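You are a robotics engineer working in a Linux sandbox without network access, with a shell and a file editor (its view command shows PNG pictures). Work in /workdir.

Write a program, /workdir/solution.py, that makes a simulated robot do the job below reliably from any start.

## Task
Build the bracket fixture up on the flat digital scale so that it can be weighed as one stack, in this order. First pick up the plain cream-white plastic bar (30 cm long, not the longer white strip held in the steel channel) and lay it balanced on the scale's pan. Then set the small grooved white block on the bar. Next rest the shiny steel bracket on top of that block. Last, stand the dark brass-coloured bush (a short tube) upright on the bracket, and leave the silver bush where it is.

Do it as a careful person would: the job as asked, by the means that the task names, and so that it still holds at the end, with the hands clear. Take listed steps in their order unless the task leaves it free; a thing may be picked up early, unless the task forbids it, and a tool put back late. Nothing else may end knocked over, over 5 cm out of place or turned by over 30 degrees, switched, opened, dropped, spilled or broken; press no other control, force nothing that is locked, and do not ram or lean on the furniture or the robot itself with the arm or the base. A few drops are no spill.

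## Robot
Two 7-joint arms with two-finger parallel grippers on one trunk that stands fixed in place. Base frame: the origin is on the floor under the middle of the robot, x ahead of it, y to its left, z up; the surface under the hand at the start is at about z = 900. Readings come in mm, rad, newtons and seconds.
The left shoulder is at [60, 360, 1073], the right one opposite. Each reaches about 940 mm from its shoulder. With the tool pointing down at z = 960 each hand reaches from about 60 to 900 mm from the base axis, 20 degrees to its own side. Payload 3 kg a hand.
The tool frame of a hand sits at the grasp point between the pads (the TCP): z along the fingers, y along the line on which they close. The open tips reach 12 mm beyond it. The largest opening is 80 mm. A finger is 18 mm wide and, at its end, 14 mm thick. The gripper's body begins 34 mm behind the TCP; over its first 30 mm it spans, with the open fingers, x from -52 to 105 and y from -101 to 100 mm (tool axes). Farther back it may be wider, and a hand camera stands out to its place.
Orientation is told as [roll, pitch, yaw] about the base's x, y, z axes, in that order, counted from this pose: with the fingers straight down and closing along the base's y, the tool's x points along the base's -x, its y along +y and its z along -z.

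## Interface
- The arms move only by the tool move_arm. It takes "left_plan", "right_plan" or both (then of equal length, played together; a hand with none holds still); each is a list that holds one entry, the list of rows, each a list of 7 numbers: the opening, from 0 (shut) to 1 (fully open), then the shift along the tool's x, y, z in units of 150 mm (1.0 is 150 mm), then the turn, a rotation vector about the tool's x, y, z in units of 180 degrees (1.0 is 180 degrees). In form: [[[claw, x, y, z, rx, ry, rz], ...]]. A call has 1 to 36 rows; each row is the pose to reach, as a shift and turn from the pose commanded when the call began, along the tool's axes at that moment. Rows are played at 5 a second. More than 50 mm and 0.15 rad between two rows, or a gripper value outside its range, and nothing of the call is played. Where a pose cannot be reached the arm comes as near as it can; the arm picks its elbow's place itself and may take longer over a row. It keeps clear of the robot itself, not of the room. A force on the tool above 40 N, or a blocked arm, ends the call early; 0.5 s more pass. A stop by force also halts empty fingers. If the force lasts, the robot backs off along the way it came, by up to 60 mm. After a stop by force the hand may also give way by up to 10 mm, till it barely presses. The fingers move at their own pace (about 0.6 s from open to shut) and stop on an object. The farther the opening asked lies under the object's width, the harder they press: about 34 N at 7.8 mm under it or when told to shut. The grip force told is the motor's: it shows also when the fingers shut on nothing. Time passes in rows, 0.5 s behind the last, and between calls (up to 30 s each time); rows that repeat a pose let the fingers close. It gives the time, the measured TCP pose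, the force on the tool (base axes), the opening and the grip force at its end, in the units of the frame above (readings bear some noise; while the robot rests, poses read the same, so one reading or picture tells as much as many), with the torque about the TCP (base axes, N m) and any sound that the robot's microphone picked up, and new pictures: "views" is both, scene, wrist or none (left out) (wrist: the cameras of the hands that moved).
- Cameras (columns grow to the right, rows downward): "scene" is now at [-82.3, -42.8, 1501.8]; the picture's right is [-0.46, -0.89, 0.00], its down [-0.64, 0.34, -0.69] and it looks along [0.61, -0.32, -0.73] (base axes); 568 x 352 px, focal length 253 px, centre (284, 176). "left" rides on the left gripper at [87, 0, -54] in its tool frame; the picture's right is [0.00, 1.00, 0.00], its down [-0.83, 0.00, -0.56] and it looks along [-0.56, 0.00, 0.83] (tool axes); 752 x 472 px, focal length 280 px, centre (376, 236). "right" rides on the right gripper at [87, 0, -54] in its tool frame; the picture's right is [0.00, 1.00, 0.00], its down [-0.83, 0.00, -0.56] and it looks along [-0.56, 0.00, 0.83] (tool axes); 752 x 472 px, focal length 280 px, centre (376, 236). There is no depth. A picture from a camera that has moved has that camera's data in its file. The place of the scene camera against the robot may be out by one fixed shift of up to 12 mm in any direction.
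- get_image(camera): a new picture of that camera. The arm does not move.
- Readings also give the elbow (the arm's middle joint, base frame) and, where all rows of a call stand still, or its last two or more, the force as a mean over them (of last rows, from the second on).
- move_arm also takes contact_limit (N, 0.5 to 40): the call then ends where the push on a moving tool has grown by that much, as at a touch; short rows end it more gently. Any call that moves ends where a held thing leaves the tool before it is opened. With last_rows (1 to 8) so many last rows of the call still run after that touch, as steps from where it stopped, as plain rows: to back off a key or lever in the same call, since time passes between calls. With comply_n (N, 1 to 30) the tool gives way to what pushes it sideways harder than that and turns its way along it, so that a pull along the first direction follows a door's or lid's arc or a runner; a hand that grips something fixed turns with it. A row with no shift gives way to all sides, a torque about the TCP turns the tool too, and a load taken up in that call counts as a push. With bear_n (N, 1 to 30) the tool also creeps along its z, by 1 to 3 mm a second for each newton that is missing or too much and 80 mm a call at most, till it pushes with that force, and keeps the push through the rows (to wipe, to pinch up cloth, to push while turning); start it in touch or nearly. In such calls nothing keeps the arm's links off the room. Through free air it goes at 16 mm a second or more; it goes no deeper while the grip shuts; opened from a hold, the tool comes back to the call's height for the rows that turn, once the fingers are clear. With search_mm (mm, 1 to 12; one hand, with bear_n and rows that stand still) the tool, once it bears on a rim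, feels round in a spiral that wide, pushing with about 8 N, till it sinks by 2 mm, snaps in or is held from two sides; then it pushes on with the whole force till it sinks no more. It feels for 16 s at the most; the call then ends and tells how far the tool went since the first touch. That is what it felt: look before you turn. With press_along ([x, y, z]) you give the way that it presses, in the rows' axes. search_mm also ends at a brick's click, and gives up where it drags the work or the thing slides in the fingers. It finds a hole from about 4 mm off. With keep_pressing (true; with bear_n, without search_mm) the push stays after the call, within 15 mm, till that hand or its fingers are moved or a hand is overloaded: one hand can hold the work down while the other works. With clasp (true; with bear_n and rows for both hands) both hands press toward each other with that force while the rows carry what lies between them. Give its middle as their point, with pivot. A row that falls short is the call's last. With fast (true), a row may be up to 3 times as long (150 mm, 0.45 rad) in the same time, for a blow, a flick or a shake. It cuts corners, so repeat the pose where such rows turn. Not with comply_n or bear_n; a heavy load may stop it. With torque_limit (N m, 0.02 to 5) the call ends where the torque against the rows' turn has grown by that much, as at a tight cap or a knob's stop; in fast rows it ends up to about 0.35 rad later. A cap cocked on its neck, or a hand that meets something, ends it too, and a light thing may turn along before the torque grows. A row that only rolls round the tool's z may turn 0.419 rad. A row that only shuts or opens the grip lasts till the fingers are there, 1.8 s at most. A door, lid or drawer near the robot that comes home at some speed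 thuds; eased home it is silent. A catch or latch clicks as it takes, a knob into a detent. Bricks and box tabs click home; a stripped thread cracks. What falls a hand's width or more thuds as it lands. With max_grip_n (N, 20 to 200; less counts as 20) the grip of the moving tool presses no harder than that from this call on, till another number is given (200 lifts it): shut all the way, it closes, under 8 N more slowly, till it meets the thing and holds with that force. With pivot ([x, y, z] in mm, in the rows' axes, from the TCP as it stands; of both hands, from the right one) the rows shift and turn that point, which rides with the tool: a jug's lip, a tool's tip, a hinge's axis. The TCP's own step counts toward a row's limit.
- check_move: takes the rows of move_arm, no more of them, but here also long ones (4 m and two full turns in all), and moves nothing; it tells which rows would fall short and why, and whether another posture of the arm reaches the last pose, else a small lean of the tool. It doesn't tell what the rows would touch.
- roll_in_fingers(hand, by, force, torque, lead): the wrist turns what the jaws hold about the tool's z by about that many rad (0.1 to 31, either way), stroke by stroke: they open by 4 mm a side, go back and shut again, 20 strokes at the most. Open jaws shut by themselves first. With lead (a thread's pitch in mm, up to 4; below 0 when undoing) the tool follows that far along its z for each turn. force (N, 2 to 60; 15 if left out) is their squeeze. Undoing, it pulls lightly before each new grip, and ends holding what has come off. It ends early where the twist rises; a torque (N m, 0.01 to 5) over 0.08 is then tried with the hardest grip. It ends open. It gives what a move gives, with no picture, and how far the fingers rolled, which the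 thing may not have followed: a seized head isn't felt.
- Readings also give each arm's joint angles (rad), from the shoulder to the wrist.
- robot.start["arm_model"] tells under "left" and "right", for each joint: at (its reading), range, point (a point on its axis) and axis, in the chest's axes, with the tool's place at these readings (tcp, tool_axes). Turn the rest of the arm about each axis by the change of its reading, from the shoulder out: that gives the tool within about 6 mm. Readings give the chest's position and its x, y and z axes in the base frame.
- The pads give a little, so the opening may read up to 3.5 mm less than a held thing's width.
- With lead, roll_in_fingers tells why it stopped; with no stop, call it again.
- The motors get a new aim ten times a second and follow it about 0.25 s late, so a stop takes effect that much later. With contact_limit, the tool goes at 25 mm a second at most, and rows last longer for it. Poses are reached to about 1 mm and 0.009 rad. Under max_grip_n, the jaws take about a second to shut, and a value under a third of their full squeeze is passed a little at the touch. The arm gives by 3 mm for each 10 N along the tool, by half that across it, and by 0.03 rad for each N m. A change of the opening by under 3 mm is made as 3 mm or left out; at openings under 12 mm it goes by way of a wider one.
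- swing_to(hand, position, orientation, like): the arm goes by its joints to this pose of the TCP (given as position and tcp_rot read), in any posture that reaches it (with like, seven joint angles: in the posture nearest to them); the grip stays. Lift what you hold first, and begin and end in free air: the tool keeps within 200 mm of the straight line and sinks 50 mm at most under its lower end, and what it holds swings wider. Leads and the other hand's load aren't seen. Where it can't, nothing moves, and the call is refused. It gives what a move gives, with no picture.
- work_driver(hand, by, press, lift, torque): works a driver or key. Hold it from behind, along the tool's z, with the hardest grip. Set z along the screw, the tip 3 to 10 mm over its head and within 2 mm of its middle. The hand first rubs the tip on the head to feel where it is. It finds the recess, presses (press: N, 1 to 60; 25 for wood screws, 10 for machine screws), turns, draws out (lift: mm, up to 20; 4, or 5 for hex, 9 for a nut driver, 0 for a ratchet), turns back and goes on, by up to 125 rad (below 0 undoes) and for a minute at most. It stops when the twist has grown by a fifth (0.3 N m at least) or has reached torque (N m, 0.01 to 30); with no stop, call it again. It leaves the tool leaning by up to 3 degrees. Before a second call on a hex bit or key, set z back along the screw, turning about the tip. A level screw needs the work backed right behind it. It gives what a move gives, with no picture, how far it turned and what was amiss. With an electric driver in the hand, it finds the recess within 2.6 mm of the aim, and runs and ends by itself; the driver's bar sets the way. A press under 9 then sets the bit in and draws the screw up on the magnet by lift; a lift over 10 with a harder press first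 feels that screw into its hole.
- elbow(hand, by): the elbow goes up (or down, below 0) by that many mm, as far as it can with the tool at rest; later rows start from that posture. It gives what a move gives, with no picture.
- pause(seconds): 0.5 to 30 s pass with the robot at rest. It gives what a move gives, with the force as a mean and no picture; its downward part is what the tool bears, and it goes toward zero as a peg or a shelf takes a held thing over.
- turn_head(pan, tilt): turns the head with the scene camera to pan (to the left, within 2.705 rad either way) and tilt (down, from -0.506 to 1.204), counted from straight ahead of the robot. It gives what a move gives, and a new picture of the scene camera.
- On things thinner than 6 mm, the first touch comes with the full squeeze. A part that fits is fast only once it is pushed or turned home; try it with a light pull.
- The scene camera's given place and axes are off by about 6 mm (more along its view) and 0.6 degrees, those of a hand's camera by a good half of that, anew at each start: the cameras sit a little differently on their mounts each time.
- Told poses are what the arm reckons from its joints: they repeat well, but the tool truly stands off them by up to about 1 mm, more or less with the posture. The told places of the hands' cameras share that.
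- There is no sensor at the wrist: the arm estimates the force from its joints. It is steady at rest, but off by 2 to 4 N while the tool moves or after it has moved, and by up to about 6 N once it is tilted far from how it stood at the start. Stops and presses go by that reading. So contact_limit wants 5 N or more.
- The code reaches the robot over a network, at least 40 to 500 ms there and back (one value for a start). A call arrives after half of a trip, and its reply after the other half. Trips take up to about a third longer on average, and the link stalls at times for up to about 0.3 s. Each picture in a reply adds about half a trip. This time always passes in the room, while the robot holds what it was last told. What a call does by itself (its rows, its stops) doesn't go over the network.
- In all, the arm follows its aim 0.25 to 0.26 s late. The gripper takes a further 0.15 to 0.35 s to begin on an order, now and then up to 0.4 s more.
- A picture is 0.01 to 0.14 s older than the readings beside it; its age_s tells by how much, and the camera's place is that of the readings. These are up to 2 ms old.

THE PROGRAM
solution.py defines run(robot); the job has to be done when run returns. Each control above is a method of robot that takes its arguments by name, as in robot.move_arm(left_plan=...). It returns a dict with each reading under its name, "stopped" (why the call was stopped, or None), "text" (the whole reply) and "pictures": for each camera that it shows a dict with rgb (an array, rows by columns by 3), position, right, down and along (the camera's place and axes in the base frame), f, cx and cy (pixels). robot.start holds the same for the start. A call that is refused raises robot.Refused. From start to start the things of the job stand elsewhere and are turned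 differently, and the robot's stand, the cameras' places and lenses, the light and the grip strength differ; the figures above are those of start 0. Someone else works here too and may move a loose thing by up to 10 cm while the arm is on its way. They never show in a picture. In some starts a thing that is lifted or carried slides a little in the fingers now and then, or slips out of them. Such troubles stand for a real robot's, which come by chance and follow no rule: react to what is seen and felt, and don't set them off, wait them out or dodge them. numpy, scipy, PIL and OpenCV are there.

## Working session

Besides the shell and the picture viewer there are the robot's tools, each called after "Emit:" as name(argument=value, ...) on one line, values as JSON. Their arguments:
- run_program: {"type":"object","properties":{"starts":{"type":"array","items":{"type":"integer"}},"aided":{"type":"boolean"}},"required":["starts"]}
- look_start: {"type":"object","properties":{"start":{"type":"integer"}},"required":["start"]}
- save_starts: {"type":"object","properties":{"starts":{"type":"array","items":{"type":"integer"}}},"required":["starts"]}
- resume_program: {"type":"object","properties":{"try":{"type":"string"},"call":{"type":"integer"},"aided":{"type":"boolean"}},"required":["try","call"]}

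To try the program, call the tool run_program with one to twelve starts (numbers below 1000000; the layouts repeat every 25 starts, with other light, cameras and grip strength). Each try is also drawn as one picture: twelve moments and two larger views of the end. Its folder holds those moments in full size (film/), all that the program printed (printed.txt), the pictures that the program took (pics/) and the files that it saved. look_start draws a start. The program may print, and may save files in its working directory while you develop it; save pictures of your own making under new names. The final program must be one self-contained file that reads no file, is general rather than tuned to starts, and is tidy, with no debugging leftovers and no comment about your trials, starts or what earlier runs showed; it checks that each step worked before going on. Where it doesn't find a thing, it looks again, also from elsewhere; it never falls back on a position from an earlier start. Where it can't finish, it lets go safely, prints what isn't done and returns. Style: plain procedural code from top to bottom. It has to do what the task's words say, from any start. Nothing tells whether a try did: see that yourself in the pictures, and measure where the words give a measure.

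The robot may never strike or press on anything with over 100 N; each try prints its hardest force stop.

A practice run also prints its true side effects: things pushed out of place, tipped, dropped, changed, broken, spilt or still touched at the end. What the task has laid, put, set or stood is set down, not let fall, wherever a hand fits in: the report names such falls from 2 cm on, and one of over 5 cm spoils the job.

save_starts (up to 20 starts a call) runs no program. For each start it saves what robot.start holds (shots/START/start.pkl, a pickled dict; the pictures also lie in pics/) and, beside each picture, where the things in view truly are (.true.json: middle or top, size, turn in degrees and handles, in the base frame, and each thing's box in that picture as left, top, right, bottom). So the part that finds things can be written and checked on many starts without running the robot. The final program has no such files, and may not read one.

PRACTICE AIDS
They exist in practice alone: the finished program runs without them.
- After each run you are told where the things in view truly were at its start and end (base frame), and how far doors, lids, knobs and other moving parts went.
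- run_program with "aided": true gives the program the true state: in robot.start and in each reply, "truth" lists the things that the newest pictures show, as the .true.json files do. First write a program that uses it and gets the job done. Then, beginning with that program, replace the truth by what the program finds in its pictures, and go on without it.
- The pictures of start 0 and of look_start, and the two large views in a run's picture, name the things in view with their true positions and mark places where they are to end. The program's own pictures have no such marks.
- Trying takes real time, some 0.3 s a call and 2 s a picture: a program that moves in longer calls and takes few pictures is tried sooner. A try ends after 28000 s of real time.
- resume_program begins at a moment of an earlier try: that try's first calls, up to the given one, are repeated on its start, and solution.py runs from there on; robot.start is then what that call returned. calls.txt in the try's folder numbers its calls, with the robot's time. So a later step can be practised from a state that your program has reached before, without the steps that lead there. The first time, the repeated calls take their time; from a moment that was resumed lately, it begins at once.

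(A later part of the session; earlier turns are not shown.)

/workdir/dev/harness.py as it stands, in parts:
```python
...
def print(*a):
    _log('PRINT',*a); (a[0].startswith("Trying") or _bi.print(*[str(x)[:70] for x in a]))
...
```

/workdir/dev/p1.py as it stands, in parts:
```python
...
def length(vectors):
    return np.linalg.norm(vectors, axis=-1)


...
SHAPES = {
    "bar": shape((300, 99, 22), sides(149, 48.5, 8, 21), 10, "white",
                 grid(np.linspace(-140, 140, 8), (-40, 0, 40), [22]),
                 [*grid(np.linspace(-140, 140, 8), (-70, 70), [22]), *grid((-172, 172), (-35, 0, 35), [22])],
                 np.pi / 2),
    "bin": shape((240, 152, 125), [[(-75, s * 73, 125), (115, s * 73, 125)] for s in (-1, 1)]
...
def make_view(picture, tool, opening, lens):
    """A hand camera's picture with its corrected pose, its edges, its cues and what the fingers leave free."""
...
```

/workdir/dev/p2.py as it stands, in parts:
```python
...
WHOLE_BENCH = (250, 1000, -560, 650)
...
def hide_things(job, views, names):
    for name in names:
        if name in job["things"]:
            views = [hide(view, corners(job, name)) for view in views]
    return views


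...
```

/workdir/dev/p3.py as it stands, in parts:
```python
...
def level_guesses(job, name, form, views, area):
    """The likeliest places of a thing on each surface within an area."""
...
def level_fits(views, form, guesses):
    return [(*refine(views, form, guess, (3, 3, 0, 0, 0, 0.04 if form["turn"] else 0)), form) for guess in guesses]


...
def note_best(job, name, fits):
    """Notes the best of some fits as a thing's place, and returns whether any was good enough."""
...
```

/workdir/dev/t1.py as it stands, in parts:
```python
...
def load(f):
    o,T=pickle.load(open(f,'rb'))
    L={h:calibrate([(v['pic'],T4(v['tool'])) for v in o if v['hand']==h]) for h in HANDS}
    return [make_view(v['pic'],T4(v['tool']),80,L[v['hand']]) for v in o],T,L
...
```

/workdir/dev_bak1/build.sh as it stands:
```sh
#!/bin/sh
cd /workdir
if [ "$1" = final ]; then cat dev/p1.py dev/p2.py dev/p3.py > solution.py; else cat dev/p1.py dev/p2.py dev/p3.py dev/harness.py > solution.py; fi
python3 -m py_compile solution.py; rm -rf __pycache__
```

View /workdir/runs/023_start219/film.png

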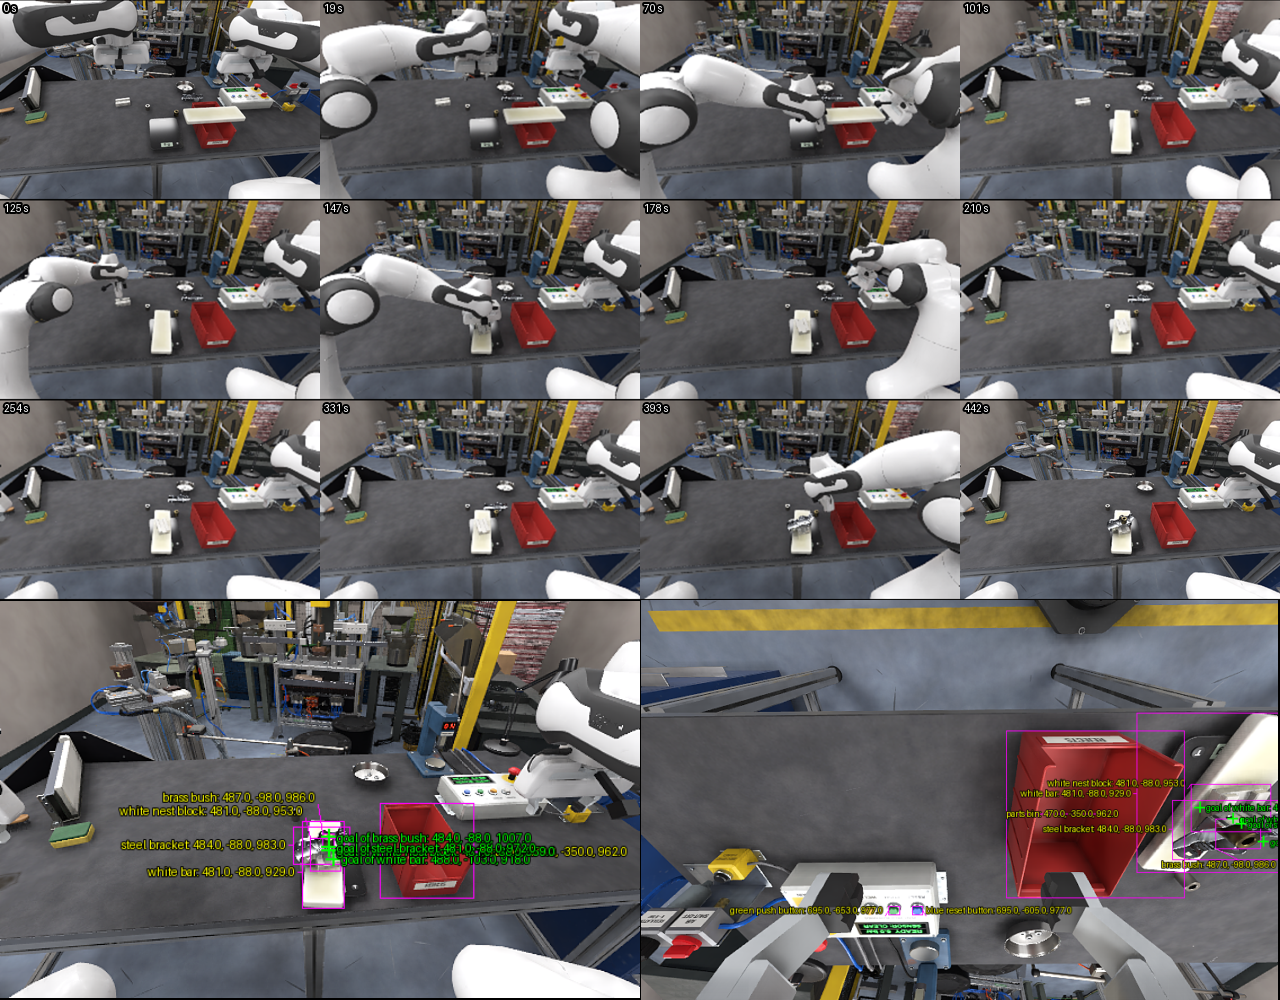

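```bash
cd /workdir && cat > dev/t14.py <<'EOF'
import pickle,sys,glob
for f in ('p1','p2','p3'): exec(open(f'dev/{f}.py').read())
np.set_printoptions(suppress=True,precision=2,linewidth=200)
out={}
seen=set()
for run in sorted(glob.glob('runs/0[12][0-9]_start*')):
    s=int(run.split('start')[1])
    if int(run[5:8]) not in (12,17,18,19,22,23) or s in seen: continue
    try: R=pickle.load(open(run+'/rec.pkl','rb'))
    except Exception: continue
    seen.add(s); lens=R[8]['lens']
    views=[make_view(r['pic'],r['tool'],80,lens[r['hand']]) for r in R[:8]]
    job={'things':{},'forms':dict(SHAPES),'lost':{},'dropped':set(),'clutter':[]}
    for name in SHAPES:
        fits=level_fits(views,SHAPES[name],level_guesses(job,name,SHAPES[name],views,WHOLE_BENCH))
        note_best(job,name,fits); P=job['things'].get(name)
        if P is None: print(run,'missing',name); continue
        best=[f for f in fits if f[0] is P][0]
        oth=[f for f in fits if length(f[0][:3,3]-P[:3,3])>12 and f[1]>f[3]['needs'][0] and f[2]>f[3]['needs'][1]]
        out.setdefault(name,[]).append((best[1],best[2],best[1]+.4*best[2]-max([f[1]+.4*f[2] for f in oth],default=0),s))
        if name!='scale': views=hide_things(job,views,[name])
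    out.setdefault('bench',[]).append((lens['left']['bench'].mean(),lens['right']['bench'].mean(),length(lens['left']['shift']),s))
print(len(seen))
for k,v in out.items():
    v=np.array(v); print(k,SHAPES.get(k,{}).get('needs'),*[f"{np.sort(v[:,i])[:3]}@{int(v[np.argmin(v[:,i]),3])} med {np.median(v[:,i]):.2f} |" for i in range(3)])
EOF
time python3 dev/t14.py
```

```text
Still running in the background as job /tmp/bash_jobs.1000/8bcec13da3d3 (pid 6370).
```

```bash
cd /workdir; cat /tmp/bash_jobs.1000/8bcec13da3d3/stdout | tail -40; cat /tmp/bash_jobs.1000/8bcec13da3d3/rc; cat dev/build.sh
```

```text
#!/bin/sh
cd /workdir
if [ "$1" = final ]; then cat dev/p1.py dev/p2.py dev/p3.py > solution.py
elif [ -n "$1" ]; then cat dev/p1.py dev/p2.py dev/p3.py dev/harness.py dev/$1.py | sed 's/for _ in range(60):/for _ in range(110):/' > solution.py
else cat dev/p1.py dev/p2.py dev/p3.py dev/harness.py > solution.py; fi
python3 -m py_compile solution.py; rm -rf __pycache__cat: /tmp/bash_jobs.1000/8bcec13da3d3/rc: No such file or directory
```

```bash
cd /workdir; dev/build.sh final; wc solution.py; sed -n 1,420p solution.py
```

```text
 1242  7654 59326 solution.py
"""Stack the bar, the grooved block, the bracket and the brass bush on the scale.

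Lengths are in mm and angles in rad. A pose is a 4 x 4 matrix in the base frame.
A thing's own frame has its origin in the middle of its underside and x along its length.
"""
import cv2
import numpy as np
from scipy import ndimage
from scipy.spatial.transform import Rotation

HANDS = ("left", "right")
STACK = ("scale", "bar", "block", "bracket", "bush")
BENCH = 900.0
UP = np.array([0.0, 0.0, 1.0])
DOWN = np.diag([-1.0, 1.0, -1.0, 1.0])
RANDOM = np.random.default_rng(0)


class Trouble(Exception):
    """A step didn't work."""


# ---------------------------------------------------------------- geometry

def frames(numbers):
    """Poses from rows of x, y, z, yaw, roll and pitch."""
    numbers = np.array(numbers, float)
    poses = np.tile(np.eye(4), (len(numbers), 1, 1))
    poses[:, :3, :3] = Rotation.from_euler("ZXY", numbers[:, 3:]).as_matrix()
    poses[:, :3, 3] = numbers[:, :3]
    return poses


def frame(position=(0, 0, 0), yaw=0.0, roll=0.0, pitch=0.0):
    return frames([[*position, yaw, roll, pitch]])[0]


def raised(pose, height):
    return frame((0, 0, height)) @ pose


def apply(pose, points):
    """Points (n, 3) moved by a pose or by a stack of poses."""
    return np.asarray(points, float) @ np.swapaxes(pose[..., :3, :3], -1, -2) + pose[..., None, :3, 3]


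def inverse(pose):
    return np.linalg.inv(pose)


def wrap(angle):
    return (angle + np.pi) % (2 * np.pi) - np.pi


def heading(pose):
    return np.arctan2(-pose[..., 0, 1], pose[..., 1, 1])


def tilt(pose):
    return np.arccos(np.clip(pose[..., 2, 2], -1, 1))


def length(vectors):
    return np.linalg.norm(vectors, axis=-1)


def unit(vectors):
    return vectors / (length(vectors)[..., None] + 1e-9)


def ramp(values, low, high):
    return np.clip((values - low) / (high - low), 0, 1)


def beyond(values, limit):
    return np.maximum(values - limit, 0)


def grid(xs, ys, zs):
    return np.stack(np.meshgrid(xs, ys, zs, indexing="ij"), -1).reshape(-1, 3).astype(float)


def rectangle(x0, x1, y0, y1, z):
    return [(x0, y0, z), (x1, y0, z), (x1, y1, z), (x0, y1, z), (x0, y0, z)]


def sides(half_x, half_y, corner, z):
    """The four straight sides of a rectangle with round corners."""
    a, b = half_x - corner, half_y - corner
    return [[(-a, s * half_y, z), (a, s * half_y, z)] for s in (-1, 1)] + \
           [[(s * half_x, -b, z), (s * half_x, b, z)] for s in (-1, 1)]


def circle(x, y, z, radius, count=20):
    turn = np.linspace(0, 2 * np.pi, count + 1)
    return np.stack([x + radius * np.cos(turn), y + radius * np.sin(turn), np.full(count + 1, z)], 1)


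# ---------------------------------------------------------------- what the things look like

def shape(size, lines, spacing, cue=None, inside=(), outside=(), turn=np.pi, needs=(0.25, 0.3)):
    """A thing's box, points along its edges, and points where its cue should and shouldn't show.

    turn: how far it is worth turning either way in a search. needs: the least edge and cue scores of a find.
    """
    points, tangents = [], []
    for line in lines:
        line = np.array(line, float)
        run = np.r_[0, np.cumsum(length(np.diff(line, axis=0)))]
        count = max(1, round(run[-1] / spacing))
        at = (np.arange(count) + 0.5) * run[-1] / count
        points.append(np.stack([np.interp(at, run, line[:, k]) for k in range(3)], 1))
        tangents.append(unit(np.diff(line, axis=0))[np.searchsorted(run, at) - 1])
    marks = np.array([*inside, *outside], float).reshape(-1, 3)
    weights = np.array([1 / len(inside) for _ in inside] + [-1 / len(outside) for _ in outside])
    return {"size": np.array(size, float), "corners": grid((-0.5, 0.5), (-0.5, 0.5), (0, 1)) * size,
            "points": np.vstack(points), "tangents": np.vstack(tangents),
            "cue": cue, "marks": marks, "weights": weights, "turn": turn, "needs": needs}


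FINGER_EDGES = [[(10.5, 64.75, -29), (10.5, 64.78, -23.64), (9, 55.29, -6.61)],
                [(9, 53.9, -6.61), (9, 53.68, 8.78), (9, 40, 8.79)],
                [(9, 48.62, 8.38), (9, 48.73, -6.38)],
                [(9, 47.67, -6.53), (-9, 47.54, -6.69), (-10, 55.82, -21.72)]]
FINGERS = shape((18, 130, 46), [np.array(line) * (1, s, 1) for line in FINGER_EDGES for s in (-1, 1)], 2.5)

BRACKET_EDGES = [
    [(-79, 23, 25), (-71, 27.5, 26), (-49, 27.5, 27), (-45, 25, 24), (-40, 27.7, 18), (-18, 27.7, 18),
     (-12, 25, 18), (-8, 28, 19), (0, 32.7, 30), (9, 32.7, 33.5), (19, 32.7, 30), (27, 32.7, 23),
     (30, 32.5, 21), (36, 27, 21), (47, 23.5, 20.5), (55, 25.5, 21), (60, 29.5, 23), (77, 29.7, 23)],
    [(-78, -23.5, 25), (-68, -26.5, 25.5), (-52, -26.5, 26), (-47, -24.5, 26), (-42, -26, 23),
     (-34, -21.5, 18), (-26, -18.5, 18.5), (-20, -19.5, 19), (-13, -18.5, 19), (-6, -22.5, 20),
     (1, -31, 27), (6, -29.5, 27), (12, -31.5, 27), (30, -31.5, 27), (35, -29.5, 27), (40, -31, 26)],
    [(40, -29, 2), (49, -12, 2), (83, 11, 2), (83, 25, 2)],
    [(-83.5, 19, 1), (-83.5, -16, 1), (-75, -22, 2), (-60, -24, 2), (-45, -22, 2), (-25, -15, 2),
     (-14, -15, 2), (0, -27, 2), (38, -28.5, 2)],
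    circle(15, 0, 1.5, 5)]
BUSH_ARCH = [(14.5 * np.cos(a), 15 + 14.5 * np.sin(a)) for a in np.linspace(0, np.pi, 9)]
GROOVE = [(13, 60), (13, 42), (1.5, 42), (1.5, 18), (13, 18), (13, 0)]
BUSH_TOP = [circle(0, 0, 34.5, 14.7), circle(0, 0, 34.5, 8.2)]
BUSH_MARKS = circle(0, 0, 35, 11.5, 12)[1:], circle(0, 0, 17, 30, 12)[1:]

SHAPES = {
    "bar": shape((300, 99, 22), sides(149, 48.5, 8, 21), 10, "white",
                 grid(np.linspace(-140, 140, 8), (-40, 0, 40), [22]),
                 [*grid(np.linspace(-140, 140, 8), (-70, 70), [22]), *grid((-172, 172), (-35, 0, 35), [22])],
                 np.pi / 2),
    "bin": shape((240, 152, 125), [[(-75, s * 73, 125), (115, s * 73, 125)] for s in (-1, 1)]
                 + [[(x, -70, 125), (x, 70, 125)] for x in (108, 117)], 10, "red",
                 grid((-70, 60, 85, 105), (-60, 0, 60), [125]),
                 [*grid([140], (-50, 0, 50), [125]), *grid((-70, 60, 100), (-100, 100), [125])], np.pi / 3),
    "scale": shape((220, 170, 18), sides(110, 85, 18, 18) + 3 * [rectangle(-100, -74, -31, 31, 18)], 10, "white",
                   grid((-96, -78), (-26, -18, 18, 26), [18]),
                   [*grid((-105, -66), (-25, 0, 25), [18]), *grid([-87], (-40, 40, 65), [18])], np.pi / 3, (0.3, -1)),
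    "block": shape((100, 60, 26), [rectangle(-49.7, 49.7, s * 12.3, s * 29.7, 25.5) for s in (-1, 1)], 5, "white",
                   grid((-42, -14, 14, 42), (-21, 21), [26]),
                   [*grid((-40, 0, 40), (-48, 48), [26]), *grid((-68, 68), (-20, 20), [26])], np.pi / 2),
    "bush": shape((30, 30, 35), BUSH_TOP, 3.5, "brass", *BUSH_MARKS, 0.0, (0.25, 0.18)),
    "silver bush": shape((30, 30, 35), BUSH_TOP, 3.5, "odd", *BUSH_MARKS, 0.0),
    "bracket": shape((167, 66, 34), BRACKET_EDGES, 4, "busy",
                     [*BRACKET_EDGES[0], *BRACKET_EDGES[1]],
                     [*grid((-70, -25, 20, 65), (-60, 60), [10]), *grid((-110, 110), (-15, 15), [10])],
                     needs=(0.2, 0.15)),
}
TOPPLED = {
    "bush": shape((35, 30, 30), [[(x, y, z) for y, z in BUSH_ARCH] for x in (-17.2, 17.2)]
                  + [[(-16, y, 15), (16, y, 15)] for y in (-15, 15)], 3.5, "brass",
                  [(x, y, z) for x in (-13, 0, 13) for y, z in BUSH_ARCH[2:7]],
                  circle(0, 0, 15, 32, 12)[1:], np.pi / 2, (0.22, 0.4)),
    "block": shape((100, 26, 60), [rectangle(-49.7, 49.7, -12.7, 12.7, 59.5)]
                   + [[(x, y, z) for y, z in GROOVE] for x in (-50, 50)]
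                   + [[(-48, 13, z), (48, 13, z)] for z in (18, 42)], 5, "white",
                   grid((-42, -14, 14, 42), (-7, 7), [60]),
                   [*grid((-40, 0, 40), (-50, 50), [60]), *grid((-75, 75), (-7, 7), [60])]),
}
PAN = frame((18, 0, 18))
TARE_KEY = (-86, -55, 18)
BUSH_SEAT = frame((10, 0, 2))


# ---------------------------------------------------------------- pictures

def slopes(grey):
    return [cv2.Sobel(grey, cv2.CV_32F, dx, 1 - dx, scale=1 / 8) for dx in (1, 0)]


def edge_field(grey):
    """Edge strength (0 to 1) times the cosine and sine of twice the edge normal's angle."""
    gx, gy = slopes(grey)
    gain = 1 / (gx * gx + gy * gy + 0.025 ** 2)
    return np.dstack([(gx * gx - gy * gy) * gain, 2 * gx * gy * gain])


def blur(image, width):
    return cv2.GaussianBlur(image, (0, 0), width)


def make_view(picture, tool, opening, lens):
    """A hand camera's picture with its corrected pose, its edges, its cues and what the fingers leave free."""
    camera = np.eye(4)
    camera[:3] = np.column_stack([picture[key] for key in ("right", "down", "along", "position")])
    camera[:3, 3] += tool[:3, :3] @ lens["shift"]
    rgb = blur(picture["rgb"].astype(np.float32), 0.7) / lens["bench"].astype(np.float32)
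    light = rgb.mean(2)
    grey = np.sqrt(light)
    tint = blur(rgb, 1.0) / (light[..., None] + 0.15)
    red, green, blue = np.moveaxis(tint, 2, 0)
    busy = ramp(blur(np.hypot(*slopes(grey)), 2.5), 0.015, 0.035)
    view = {"camera": camera, "tool": tool, "f": picture["f"], "centre": np.array([picture["cx"], picture["cy"]]) - 0.5,
            "rgb": rgb, "grey": grey, "busy": busy, "free": np.ones(grey.shape, np.float32),
            "edges": [blur(edge_field(grey), width) * gain for width, gain in ((3.5, 2.0), (1.2, 1.0))],
            "white": ramp(light, 1.35, 1.8) * ramp(np.abs(red - blue), 0.5, 0.3),
            "red": ramp(red - green, 0.3, 0.6) * ramp(green - blue, 0.4, 0.2),
            "brass": ramp(red - blue, 0.13, 0.27) * ramp(np.abs(red - green - 0.16), 0.18, 0.12),
            "odd": np.maximum.reduce([busy, ramp(np.abs(np.log(light + 0.001)), 0.45, 0.65),
                                      ramp(np.ptp(tint, axis=2), 0.15, 0.25)])}
    view["free"][-14:] = 0
    y = opening / 2
    for side in (-1, 1):
        for part in (grid((-10, 10), (y - 3, y + 15), (-8, 10)),
                     np.vstack([grid((-10, 10), (y + 6, y + 16), [-6]), grid((-11, 12), (y + 4, y + 27), (-22, -36))])):
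            view = hide(view, apply(tool, part * (1, side, 1)))
    return view


def project(view, points):
    local = (points - view["camera"][:3, 3]) @ view["camera"][:3, :3]
    pixels = view["centre"] + view["f"] * local[..., :2] / np.maximum(local[..., 2:], 1.0)
    return np.clip(pixels, -5000, 5000).astype(np.float32)


def hide(view, corners):
    """The view without what lies behind the hull of some corners."""
    hull = cv2.convexHull(np.round(project(view, corners)).astype(np.int32))
    return {**view, "free": cv2.fillConvexPoly(view["free"].copy(), hull, 0)}


def sample(image, pixels):
    return cv2.remap(image, pixels, None, cv2.INTER_LINEAR, borderMode=cv2.BORDER_CONSTANT)


def match(views, form, poses, sharp=True):
    """How well a shape shows at each of some poses: by its edges, and by its cue."""
    points, ahead, marks = (apply(poses, p) for p in (form["points"], form["points"] + form["tangents"], form["marks"]))
    edge, edge_seen = np.zeros(len(poses)), np.zeros(points.shape[:2])
    cue, cue_seen = np.zeros((2, len(poses), 2))
    within_and_without = beyond(np.outer(form["weights"], (1, -1)), 0)
    for view in views:
        pixels = project(view, points)
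        free = sample(view["free"], pixels)
        if not free.any():
            continue
        dx, dy = np.moveaxis(unit(project(view, ahead) - pixels), 2, 0)
        field = sample(view["edges"][sharp], pixels)
        edge += np.mean(free * (field[..., 0] * (dy * dy - dx * dx) - field[..., 1] * 2 * dx * dy), 1)
        edge_seen += free
        if form["cue"]:
            pixels = project(view, marks)
            free = sample(view["free"], pixels)
            cue += (free * sample(view[form["cue"]], pixels)) @ within_and_without
            cue_seen += free @ within_and_without
    covered = ramp(np.minimum(edge_seen, 1).mean(1), 0.15, 0.45)
    return covered * edge / (edge_seen.mean(1) + 0.3), (cue / (cue_seen + 0.3)) @ (1, -1)


def refine(views, form, guess, spread, axes=np.eye(3), trust=0.0):
    """The best pose near a guess, with its scores.

    spread: how far it may be shifted along and turned about the axes. trust: what each mm off the guess costs.
    """
    pose, pivot = guess, np.array([0, 0, form["size"][2] / 2])
    for step, scale in enumerate(np.geomspace(1, 0.02, 16)):
        change = RANDOM.normal(size=(160, 6)) * spread * scale
        change[0] = 0
        poses = np.tile(pose, (len(change), 1, 1))
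        poses[:, :3, :3] = Rotation.from_rotvec(change[:, 3:] @ axes.T).as_matrix() @ pose[:3, :3]
        poses[:, :3, 3] += change[:, :3] @ axes.T + pose[:3, :3] @ pivot - poses[:, :3, :3] @ pivot
        edge, cue = match(views, form, poses, sharp=step >= 4)
        away = length(apply(poses - guess, form["corners"])).mean(1)
        best = np.argmax(edge + (0 if trust else 0.4) * cue - trust * away)
        pose = poses[best]
    return pose, edge[best], cue[best]


def from_above(views, key, xs, ys, z):
    """Each view's layer `key` laid on the level plane at z, and where the view covers that plane."""
    plane = grid(xs, ys, [z]).reshape(len(xs), len(ys), 3)
    for view in views:
        pixels = project(view, plane)
        yield sample(view[key], pixels), cv2.erode(sample(view["free"], pixels), np.ones((3, 3)))


def search(views, form, area, level, count=3):
    """The likeliest places of a shape that stands at height `level` within area (x0, x1, y0, y1)."""
    cell = 3.0 if form["size"][0] > 50 else 2.0
    everything = np.vstack([form["points"], form["marks"]])
    reach = int(length(everything[:, :2]).max() / cell) + 2
    xs, ys = (np.arange(low - reach * cell, high + reach * cell, cell) for low, high in (area[:2], area[2:]))
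    heights = np.round(everything[:, 2] / 7)
    layers = {}
    for key in np.unique(heights):
        z = level + everything[heights == key, 2].mean()
        total, seen = np.zeros((len(xs), len(ys), 3), np.float32), 0.5
        for grey, free in from_above(views, "grey", xs, ys, z):
            total[..., :2] += edge_field(grey * 0.7) * free[..., None]
            seen = seen + free
        if form["cue"]:
            total[..., 2] = sum(cue * free for cue, free in from_above(views, form["cue"], xs, ys, z))
        layers[key] = blur(total / seen[..., None], 0.8)
    yaws = np.linspace(-form["turn"], form["turn"], max(1, int(form["turn"] * reach / 1.1)), endpoint=False)
    scores = []
    for yaw in yaws:
        turn = frame(yaw=yaw)
        dx, dy = unit(apply(turn, form["tangents"])[:, :2]).T
        weights = np.zeros((len(everything), 3))
        weights[:len(dx), :2] = np.stack([dx * dx - dy * dy, -2 * dx * dy], 1) / len(dx)
        weights[len(dx):, 2] = 0.4 * form["weights"]
        cells = np.round(apply(turn, everything)[:, :2] / cell).astype(int) + reach
        score = 0
        for key, layer in layers.items():
            stamp = np.zeros((2 * reach + 1, 2 * reach + 1, 3), np.float32)
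            np.add.at(stamp, tuple(cells[heights == key].T), weights[heights == key])
            score = score + cv2.matchTemplate(layer, stamp, cv2.TM_CCORR)
        scores.append(score)
    scores = np.array(scores)
    peaks = np.argwhere(scores == ndimage.maximum_filter(scores, (max(1, len(yaws) // 4), 11, 11), mode="wrap"))
    peaks = peaks[np.argsort(-scores[tuple(peaks.T)])[:count]]
    return [frame((xs[i + reach], ys[j + reach], level), yaws[k]) for k, i, j in peaks]


def calibrate(shots):
    """A hand camera's bench colour, and its shift on its mount, from where its open fingers show."""
    lens = {"shift": np.zeros(3), "bench": np.full(3, 90.0)}
    views = [make_view(picture, tool, 80, lens) for picture, tool in shots]
    colours = np.vstack([colour[free > 0.5] for colour, free in
                         from_above(views, "rgb", np.arange(400, 850, 10), np.arange(-300, 600, 10), BENCH)])
    lens["bench"] = lens["bench"] * np.median(colours, 0)
    for view in views:
        view["camera"] = inverse(view["tool"]) @ view["camera"]
        view["free"][:] = 1
    guesses = frames(np.pad(grid(*[np.arange(-13.5, 14, 1.5)] * 3), ((0, 0), (0, 3))))
    guess = guesses[np.argmax(match(views, FINGERS, guesses, sharp=False)[0])]
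    lens["shift"] = -refine(views, FINGERS, guess, [1.5, 1.5, 1.5, 0, 0, 0])[0][:3, 3]
    return lens


# ---------------------------------------------------------------- the room

MAP_X, MAP_Y = np.arange(150, 1150, 5.0), np.arange(-800, 900, 5.0)
WHOLE_BENCH = (250, 1000, -560, 650)


def corners(job, name):
    return apply(job["things"][name], job["forms"][name]["corners"])


def hide_things(job, views, names):
    for name in names:
        if name in job["things"]:
            views = [hide(view, corners(job, name)) for view in views]
    return views


def beside_thing(job, name, points):
    """How far points lie outside a thing's outline, seen from above (below 0: inside)."""
    level = frame(yaw=-heading(job["things"][name]))
    box, local = apply(level, corners(job, name))[:, :2], apply(level, points)[..., :2]
    outside = np.maximum(box.min(0) - local, local - box.max(0))
    return length(beyond(outside, 0)) + np.minimum(outside.max(-1), 0)


def map_clutter(job, views):
    """Heights of and distances to whatever else stands on the bench. Long things are taken to be tall."""
    layers = list(from_above(views, "odd", MAP_X, MAP_Y, BENCH + 5))
    seen = sum(free for _, free in layers)
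    odd = sum(layer * free for layer, free in layers) / (seen + 0.001)
    patches = ndimage.label((odd < 0.2) & (seen > 0.5))[0]
    bare = patches == 1 + np.argmax(np.bincount(patches.ravel())[1:])
    outline = cv2.boxPoints(cv2.minAreaRect(cv2.findNonZero(bare.astype(np.uint8))))
    bench = cv2.fillConvexPoly(np.zeros(odd.shape, np.uint8), outline.astype(np.int32), 1)
    taken = ndimage.binary_erosion(bench, iterations=5) & (odd > 0.65)
    for name in job["things"]:
        taken &= beside_thing(job, name, grid(MAP_X, MAP_Y, [0])).reshape(odd.shape) > 16
    blobs = ndimage.label(ndimage.binary_fill_holes(taken))[0]
    spans = [0] + [5 * max(blobs[box].shape) for box in ndimage.find_objects(blobs)]
    tall = np.array(spans)[blobs] > 260
    solid = ndimage.binary_erosion(blobs, iterations=2)
    return [(BENCH + height, 5 * ndimage.distance_transform_edt(~part) - 5)
            for height, part in ((45, solid & ~tall), (130, solid & tall)) if part.any()]


def surroundings(job, points, skip=(), floor=BENCH):
    """For each obstacle that rises over the floor: how far the points are beside it, and above its top."""
    cells = [(points[..., 0] - MAP_X[0]) / 5, (points[..., 1] - MAP_Y[0]) / 5]
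    found = [(ndimage.map_coordinates(distance, cells, order=1, mode="nearest"), points[..., 2] - top)
             for top, distance in job["clutter"] if top > floor + 3]
    for name in job["things"]:
        top = corners(job, name)[:, 2].max()
        if name not in skip and top > floor + 3:
            found.append((beside_thing(job, name, points), points[..., 2] - top))
    return np.swapaxes(np.reshape(found, (len(found), 2, *points.shape[:-1])), 0, 1)


def clearance(job, points, skip=(), floor=BENCH):
    """The least gap between each set of points and an obstacle (below 0: inside). Gaps in height count double."""
    beside, above = surroundings(job, points, skip, floor)
    gaps = np.hypot(beyond(beside, 0), 2 * beyond(above, 0)) + np.minimum(np.maximum(beside, above), 0)
    return gaps.min(axis=(0, -1), initial=200)


def tightness(gap):
    """A cost that grows as a gap closes."""
    return (beyond(-gap, -22) / 7) ** 2 + 12 * ramp(gap, 5, 0)


# ---------------------------------------------------------------- the arms

SIDE = {"left": 1, "right": -1}
SHOULDER = {hand: np.array([60, 360 * SIDE[hand], 1073.0]) for hand in HANDS}
UPPER_ARM, FOREARM = 326.6, 392.8
```

```bash
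cd /workdir; sed -n 420,850p solution.py
```

```text
UPPER_ARM, FOREARM = 326.6, 392.8
EASY_POSTURE = [-0.5, -0.8, 0.0, 2.4, 0.0, 1.6, -0.5]
PALM_BOXES = np.array([[(-22, -101, -105), (22, 101, -34)], [(46, -16, -74), (106, 16, -35)],
                       [(-52, -16, -88), (-22, 16, -42)]])
PALM = np.vstack([grid(*(np.linspace(a, b, int((b - a) / 22) + 2) for a, b in box.T[:2]), box[:, 2])
                  for box in PALM_BOXES] + [circle(0, 0, z, 46, 8) for z in (-110, -180, -250)])


def hand_points(opening):
    y = opening / 2
    finger = np.vstack([grid((-9, 9), (y, y + 14), (12, -6)), grid((-11, 11), [y + 25], [-23])])
    return np.vstack([finger, finger * (1, -1, 1), PALM])


def arm_state(hand, tools):
    """For tool poses: the wrist's distance from the shoulder, its twist, and points under the forearm."""
    axis = tools[..., :3, 2]
    flange, elbow = tools[..., :3, 3] - 207 * axis, SHOULDER[hand]
    for _ in range(2):
        out = unit(np.cross(axis, np.cross(flange - elbow, axis)))
        wrist = flange - 88 * out
        stretch, along = length(wrist - SHOULDER[hand]), unit(wrist - SHOULDER[hand])
        to_elbow = (UPPER_ARM ** 2 - FOREARM ** 2 + stretch ** 2) / (2 * stretch)
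        bend = 0.6 * np.sqrt(beyond(UPPER_ARM ** 2, to_elbow ** 2))
        elbow = SHOULDER[hand] + along * to_elbow[..., None] + unit(UP - along * along[..., 2:]) * bend[..., None]
    forearm = np.stack([wrist + share * (elbow - wrist) - 62 * UP for share in np.linspace(0, 1, 7)], -2)
    out_x, out_y = (np.sum(out * tools[..., :3, k], -1) for k in (0, 1))
    twist = SIDE[hand] * np.pi / 4 - np.arctan2(out_y, -out_x)
    return stretch, wrap(twist), forearm


def strain(hand, tools):
    """A cost that grows as tool poses come near the ends of the arm's reach and of the wrist's twist."""
    stretch, twist, _ = arm_state(hand, tools)
    return ((beyond(stretch, 640) / 28) ** 2 + beyond(stretch, 712) * 4 + (beyond(-stretch, -300) / 25) ** 2
            + (beyond(np.abs(twist), 2.45) / 0.13) ** 2)


def outline(hand, tools, body):
    return np.concatenate([apply(tools, body), arm_state(hand, tools)[2]], -2)


def pose_cost(job, hand, tools, opening, skip=(), floor=BENCH):
    points = outline(hand, tools, hand_points(opening))
    return (tightness(clearance(job, points, skip, floor)) + strain(hand, tools)
            + 10 * beyond(floor + 1, points[..., 2].min(-1)))


def pose_numbers(hand, tool):
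    """A tool pose as x, y, z, yaw, roll and pitch, with the yaw counted the way the wrist can turn."""
    yaw, roll, pitch = Rotation.from_matrix((tool @ DOWN)[:3, :3]).as_euler("ZXY")
    out = tool[:3, 3] - 207 * tool[:3, 2] - SHOULDER[hand]
    about = np.arctan2(out[1], out[0]) - SIDE[hand] * np.pi / 4 + arm_state(hand, tool)[1]
    return np.r_[tool[:3, 3], about + wrap(yaw - about), roll, pitch]


def subdivide(knots, step):
    """Rows of pose numbers through some knots, at most a step apart."""
    rows = [knots[0]]
    for a, b in zip(knots, knots[1:]):
        count = int(np.ceil(max(length(b[:3] - a[:3]) / step, np.abs(b[3:] - a[3:]).sum() / 0.13) - 0.001))
        rows.extend(np.linspace(a, b, count + 1)[1:])
    return np.array(rows)


def line(hand, tools, step):
    return frames(subdivide([pose_numbers(hand, tool) for tool in tools], step)) @ DOWN


def route(job, hand, start, end, body, margin, skip=(), step=40):
    """A short, low path on which the points of `body` pass over every obstacle by a margin."""
    first, last = pose_numbers(hand, start), pose_numbers(hand, end)
    across = np.cross(unit(last[:3] - first[:3]), UP)
    options = []
    for share, aside in [(0.5, 0)] + [(s, a) for s in (0.25, 0.5, 0.75) for a in (-180, -90, 90, 180)]:
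        via = first + share * (last - first) + np.r_[aside * across, 0, 0, 0]
        rows = subdivide([first, via, last], 20)
        rows[:, 2] = min(first[2], last[2])
        beside, above = surroundings(job, outline(hand, frames(rows) @ DOWN, body), skip)
        lift = np.where(beside < margin, margin - above, 0).max(axis=(0, -1), initial=0)
        lift[[0, -1]] = np.maximum(lift[[0, -1]], [first[2] - rows[0, 2], last[2] - rows[0, 2]])
        lift = ndimage.maximum_filter1d(lift, 3)
        apart = np.abs(np.subtract.outer(np.arange(len(rows)), np.arange(len(rows))))
        rows[:, 2] += np.max(lift - 25 * apart, 1)
        cost = (length(np.diff(rows[:, :3], axis=0)).sum() + 0.5 * np.sum(rows[:, 2] - rows[:, 2].min())
                + 30 * strain(hand, frames(rows) @ DOWN).max())
        options.append((cost, rows))
    rows = min(options, key=lambda option: option[0])[1]
    return frames(subdivide([first, *rows[:-1:max(1, step // 20)], rows[-1], last], step)) @ DOWN


# ---------------------------------------------------------------- moving and looking

def tool_of(job, hand):
    tool = np.eye(4)
    tool[:3, :3] = Rotation.from_euler("xyz", job["reply"][hand + "_tcp_rot"]).as_matrix()
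    tool[:3, 3] = job["reply"][hand + "_position"]
    return tool @ DOWN


def plans_for(job, paths):
    """The robot's rows for paths that each begin with the pose that the hand stands at."""
    plans = {}
    for hand, path in paths.items():
        steps = inverse(path[0]) @ np.array(path[1:])
        plans[hand + "_plan"] = [np.column_stack([
            np.full(len(steps), job["opening"][hand] / 80), steps[:, :3, 3] / 150,
            Rotation.from_matrix(steps[:, :3, :3]).as_rotvec() / np.pi]).tolist()]
    return plans


def reachable(job, paths):
    count = max(len(path) for path in paths.values())
    samples = {hand: np.array(path)[np.linspace(0, len(path) - 1, min(count, 36)).round().astype(int)]
               for hand, path in paths.items()}
    return "fall short" not in job["robot"].check_move(**plans_for(job, samples))["text"]


def play(job, paths, **options):
    """Moves the hands along their paths. Returns True if a touch that was asked for stopped them."""
    count = max(len(path) for path in paths.values()) + 1
    paths = {hand: [*path, *[path[-1]] * (count - len(path))] for hand, path in paths.items()}
    for at in range(0, count - 1, 22):
        part = {hand: path[at:at + 23] for hand, path in paths.items()}
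        job["trail"].update(part)
        job["reply"] = job["robot"].move_arm(**plans_for(job, part), views="none", **options)
        stopped = job["reply"]["stopped"]
        if stopped and "as much as was asked" in stopped:
            return True
        if stopped:
            raise Trouble(stopped)
        if any(length(tool_of(job, hand)[:3, 3] - path[-1][:3, 3]) > 10 for hand, path in part.items()):
            raise Trouble("a hand fell short of its aim")
    return False


def move(job, hand, *tools, step=25, **options):
    return play(job, {hand: line(hand, [tool_of(job, hand), *tools], step)}, **options)


def free_path(job, hand, tool):
    return route(job, hand, tool_of(job, hand), tool, hand_points(job["opening"][hand]), 45)


def backed_off(tool, distance):
    return tool @ frame((0, 0, -distance))


def set_opening(job, hands, opening):
    job["opening"].update(dict.fromkeys(hands, opening))
    play(job, {hand: [tool_of(job, hand)] * 3 for hand in hands})


def park(job):
    """Takes the hands aside, and sets right an elbow that has wandered."""
    rests = {hand: frame((330, 520 * SIDE[hand], 1200)) for hand in HANDS}
    paths = {hand: free_path(job, hand, rest @ DOWN) for hand, rest in rests.items()
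             if length(tool_of(job, hand)[:3, 3] - rest[:3, 3]) > 20}
    if paths:
        play(job, paths)
    for hand, rest in rests.items():
        if abs(job["reply"][hand + "_joint angles"][2]) > 0.25:
            job["reply"] = job["robot"].swing_to(hand=hand, position=rest[:3, 3].tolist(), orientation=[0, 0, 0],
                                                 like=EASY_POSTURE)


def snap(job, hand):
    """A picture of a hand's camera at rest, with the tool's pose."""
    return job["robot"].get_image(camera=hand)["pictures"][hand], tool_of(job, hand)


def look(job, hand):
    return make_view(*snap(job, hand), job["reply"][hand + "_grip_width"], job["lens"][hand])


def camera_at(position, outward):
    """The tool pose that puts its camera at a position, tipped outward from straight down."""
    return frame(position, pitch=np.radians(34 - outward)) @ DOWN @ frame((-87, 0, 54))


# ---------------------------------------------------------------- finding the things

SURVEY = [(((370, 480, 1330), 22), ((480, 60, 1260), 34)),
          (((510, 300, 1260), 34), ((510, -280, 1260), 34)),
          (((480, -60, 1260), 34), ((370, -440, 1330), 22)),
          (((330, 200, 1330), 15), ((330, -200, 1330), 15))]


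def support_of(name):
    return STACK[STACK.index(name) - 1]


def seat(job, name):
    """The place on its support where a thing belongs."""
    support = support_of(name)
    offset = {"scale": PAN, "bracket": BUSH_SEAT}.get(support, frame((0, 0, SHAPES[support]["size"][2])))
    return job["things"][support] @ offset


def stands_level(job, name):
    return job["forms"][name] is SHAPES[name] and tilt(job["things"][name]) < 0.12


def in_place(job, name):
    """Whether a thing and all under it are known to sit where they belong. One that fell there has to be set anew."""
    if name not in job["things"] or name == "scale":
        return name in job["things"]
    if not in_place(job, support_of(name)) or not stands_level(job, name) or name in job["dropped"]:
        return False
    offset = seat(job, name)[:3, 3] - job["things"][name][:3, 3]
    return length(offset[:2]) < (32 if name == "bar" else 18) and abs(offset[2]) < 6


def resting_places(job, name):
    """The heights that a thing may rest at, each with what bears it there."""
    places = [(BENCH, None)]
    if name == "bar":
        places.append((BENCH + SHAPES["bin"]["size"][2], None))
    if name in STACK:
        places += [(seat(job, upper)[2, 3], lower) for lower, upper in zip(STACK, STACK[1:STACK.index(name) + 1])
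                   if lower in job["things"]]
    return places


def level_guesses(job, name, form, views, area):
    """The likeliest places of a thing on each surface within an area."""
    for level, bearer in resting_places(job, name):
        within = area
        if bearer:
            low, high = corners(job, bearer).min(0), corners(job, bearer).max(0)
            within = (max(area[0], low[0]), min(area[1], high[0]), max(area[2], low[1]), min(area[3], high[1]))
        if min(within[1] - within[0], within[3] - within[2]) > 10:
            yield from (guess for guess in search(views, form, within, level)
                        if not bearer or beside_thing(job, bearer, guess[None, :3, 3])[0] < 0)


def level_fits(views, form, guesses):
    return [(*refine(views, form, guess, (3, 3, 0, 0, 0, 0.04 if form["turn"] else 0)), form) for guess in guesses]


def leaning_fits(job, views, form, last):
    """Fits of a thing that fell from its last pose: many poses are let down onto what is there, and the best bred."""
    underside = grid(np.linspace(-0.45, 0.45, 7), (-0.42, 0, 0.42), [0]) * form["size"]
    scatter = RANDOM.uniform(-1, 1, (30000, 6)) * (100, 100, 8, 0.9, 0.7, 0.6)
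    numbers = np.r_[last[:2, 3], 0, heading(last), 0, 0] + scatter
    for scale in np.geomspace(1, 0.3, 6):
        poses = frames(numbers)
        points = apply(poses, underside)
        beside, above = surroundings(job, points, ["bin"])
        gaps = np.minimum(np.where(beside < -4, above, np.inf).min(0, initial=np.inf), points[..., 2] - BENCH)
        poses[:, 2, 3] += numbers[:, 2] - gaps.min(1)
        edge, cue = match(views, form, poses, sharp=False)
        best = np.argsort(-edge - 0.4 * cue)[:250]
        changes = RANDOM.normal(size=(15, len(best), 6)) * (9, 9, 5, 0.13, 0.16, 0.12) * scale
        numbers = np.vstack([numbers[best], *(numbers[best] + changes)])
    guesses = []
    for pose in poses[best]:
        if all(length(apply(pose - other, form["corners"])).mean() > 10 for other in guesses):
            guesses.append(pose)
    fits = [refine(views, form, guess, (4, 4, 4, 0.08, 0.08, 0.08)) for guess in guesses[:6]]
    return [(pose, edge - 0.06, cue, form) for pose, edge, cue in fits]


def note_best(job, name, fits):
    """Notes the best of some fits as a thing's place, and returns whether any was good enough."""
    white_on_white = name == "block" and in_place(job, "bar")
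    fits = [(edge + 0.4 * cue, pose, form) for pose, edge, cue, form in fits
            if edge > form["needs"][0] and cue > form["needs"][1] - 0.3 * white_on_white]
    if fits:
        _, job["things"][name], job["forms"][name] = max(fits, key=lambda fit: fit[0])
        job["lost"].pop(name, None)
    return bool(fits)


def point_to_top(job, last, last_form):
    """Points a toppled bush's x at the end that was its top: it topples top first, and keeps its way once it lies."""
    way = (corners(job, "bush") - apply(last, last_form["corners"])).mean(0) / 32
    if last_form is TOPPLED["bush"]:
        way += 3 * last[:3, 0]
    if way @ job["things"]["bush"][:3, 0] < 0:
        job["things"]["bush"] = job["things"]["bush"] @ frame(yaw=np.pi)


def find(job, name, views, area):
    """Looks for a thing within an area. One that has been lost may also have toppled, or lean on something."""
    last, last_form, fits = job["lost"].get(name), job["forms"][name], []
    for form in [SHAPES[name], TOPPLED[name]] if name in job["lost"] and name in TOPPLED else [SHAPES[name]]:
        fits += level_fits(views, form, level_guesses(job, name, form, views, area))
    if name in job["lost"] and name in ("block", "bracket"):
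        fits += leaning_fits(job, views, SHAPES[name], last)
    found = note_best(job, name, fits)
    if found and job["forms"][name] is TOPPLED["bush"]:
        point_to_top(job, last, last_form)
    return found


def around(pose, radius):
    x, y = pose[:2, 3]
    return x - radius, x + radius, y - radius, y + radius


def lose(job, name):
    job["lost"][name] = job["things"].pop(name)


def confirm(job, name, views, tolerance=np.inf):
    """Finds a thing again, as it lay before, and returns by how much it is out of that place.

    A clear outline at the old place makes up for a colour that glare has washed out.
    """
    before, form = job["things"][name], job["forms"][name]
    guesses = [before, *search(views, form, around(before, 130), before[2, 3])] if stands_level(job, name) else [before]
    (pose, edge, cue, _), *elsewhere = level_fits(views, form, guesses)
    if note_best(job, name, [(pose, edge, max(cue, edge - 0.25), form), *elsewhere]):
        turn = wrap(heading(job["things"][name]) - heading(before))
        if form["turn"] == 0 or (form["turn"] == np.pi / 2 and abs(turn) > np.pi / 2):
            job["things"][name] = job["things"][name] @ frame(yaw=np.pi if form["turn"] else -turn)
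        moved = length(corners(job, name) - apply(before, form["corners"])).max()
        if moved < tolerance:
            return moved
    lose(job, name)
    raise Trouble(f"the {name} isn't where it was")


def survey(job):
    """Looks the bench over with both hands, from other places each time, and finds what isn't known yet."""
    shift = np.array([(0, 0, 0), (40, 50, -30), (-40, -50, 20)][job["surveys"] % 3])
    job["surveys"] += 1
    set_opening(job, HANDS, 80)
    shots = {hand: [] for hand in HANDS}
    for places in SURVEY:
        play(job, {hand: line(hand, [tool_of(job, hand), camera_at(position + shift, outward)], 45)
                   for hand, (position, outward) in zip(HANDS, places)})
        for hand in HANDS:
            shots[hand].append(snap(job, hand))
    job["lens"] = job["lens"] or {hand: calibrate(shots[hand]) for hand in HANDS}
    views = [make_view(picture, tool, 80, job["lens"][hand]) for hand in HANDS for picture, tool in shots[hand]]
    for name in SHAPES:
        if name not in job["things"]:
            find(job, name, views, WHOLE_BENCH)
        if name != "scale" and not (name in STACK and in_place(job, name)):
            views = hide_things(job, views, [name])
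    job["clutter"] = map_clutter(job, views)


def close_views(job, pose):
    """Three views of a place from the nearer hand."""
    hand = "left" if pose[1, 3] > 0 else "right"
    out = pose[:2, 3] - SHOULDER[hand][:2]
    above = frame((*pose[:2, 3], 1200), np.arctan2(out[1], out[0]))
    set_opening(job, [hand], 80)
    views = []
    for aside, nearest in ((-90, 60), (90, 60), (0, 150)):
        backs = np.arange(nearest, 500, 10)
        tools = above @ [camera_at((-back, aside, 0), min(34, np.degrees(back / 280))) for back in backs]
        play(job, {hand: free_path(job, hand, tools[np.argmin(strain(hand, tools) + backs / 10)])})
        views.append(look(job, hand))
    return views


def look_for(job, name):
    """Looks for a small thing near where it was lost and, if that fails or keeps misleading, all over the bench."""
    job["searches"] += 1
    last = job["lost"].get(name) if name in PINCHES else None
    if last is None or job["searches"] % 5 == 0 or not find(job, name, close_views(job, last), around(last, 220)):
        park(job)
        survey(job)
    if name not in job["things"]:
        raise Trouble(f"the {name} isn't to be seen")


def review(job):
    """Finds the stack's things again, from the top down, as far as they show."""
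    stacked = [name for name in STACK[1:] if in_place(job, name)]
    views = close_views(job, seat(job, "bar")) if stacked else []
    views = hide_things(job, views, set(job["things"]) - {"scale", *stacked})
    for name in reversed(stacked):
        points = apply(job["things"][name][None], SHAPES[name]["points"])
        if np.mean([sample(view["free"], project(view, points)) for view in views]) > 0.5:
            confirm(job, name, views)
        views = hide_things(job, views, [name])
    job["stirred"] = False


# ---------------------------------------------------------------- the bar, too wide to grip

BAR_OPENING = 52
BAR_LEAN = np.radians(22)
BAR_UNDERSIDE = grid(np.linspace(-150, 150, 21), np.linspace(-50, 50, 7), [0])


def cradle(bars, hand, spin, gap=0):
    """The tool pose whose slanted fingers reach under one end of the bar; the two hands make a V."""
    end = frame(yaw=np.pi * (hand == "left")) @ frame((-147 - gap, 0, 0), pitch=-BAR_LEAN)
    return bars @ end @ DOWN @ frame((9, 0, 6), yaw=spin)


def cradle_paths(bars, spins, gaps=0):
    gaps = np.broadcast_to(gaps, len(bars))
    return {hand: [cradle(bar, hand, spins[hand], gap) for bar, gap in zip(bars, gaps)] for hand in HANDS}


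def bar_path(start, end, step=25):
    """Poses of the bar from one to another, starting and ending gently."""
    first = np.r_[start[:3, 3], heading(start), 0, 0]
    change = np.r_[end[:3, 3] - start[:3, 3], wrap(heading(end) - heading(start)), 0, 0]
    count = 4 + int((length(change[:3]) + 250 * abs(change[3])) / step)
    return frames(first + np.outer(1 - np.cos(np.linspace(0, np.pi, count)), change) / 2)


def bar_goals(job, start, spin_choices):
    """Places for the bar on the pan and the hands' spins for each, the roomiest first."""
    pan = seat(job, "bar")
    shifts = [shift for shift in grid(*[np.arange(-16, 17, 8)] * 2, [0]) if length(shift) < 20]
    turns = np.radians(np.arange(-97.5, 98, 7.5))
    numbers = np.array([[*(pan[:3, 3] + shift), np.pi / 2 + turn, 0, 0] for turn in turns for shift in shifts])
    goals = frames(numbers)
    key = np.abs(apply(inverse(goals), apply(job["things"]["scale"], [TARE_KEY]))[:, 0, :2]) - (150, 50)
    room = clearance(job, apply(goals, BAR_UNDERSIDE), ["bar"], pan[2, 3])
    cost = (2 * tightness(room) + 2 * tightness(key.max(1) - 6) + (length(numbers[:, :3] - pan[:3, 3]) / 9) ** 2
            + np.abs(wrap(numbers[:, 3] - heading(start))))
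    first = np.r_[start[:3, 3], heading(start), 0, 0]
    on_the_way = np.array([frames(first + share * (numbers - first)) for share in np.linspace(0, 1, 8)])
    on_the_way[..., 2, 3] = start[2, 3]
    spins = {}
    for hand in HANDS:
        costs = [sum(pose_cost(job, hand, cradle(raised(goals, 8), hand, spin, gap), BAR_OPENING, ["bar"])
                     for gap in (3, 16)) / 2 + strain(hand, cradle(on_the_way, hand, spin)).max(0)
                 for spin in spin_choices[hand]]
        spins[hand] = np.array(spin_choices[hand])[np.argmin(costs, 0)]
        cost += np.min(costs, 0)
```

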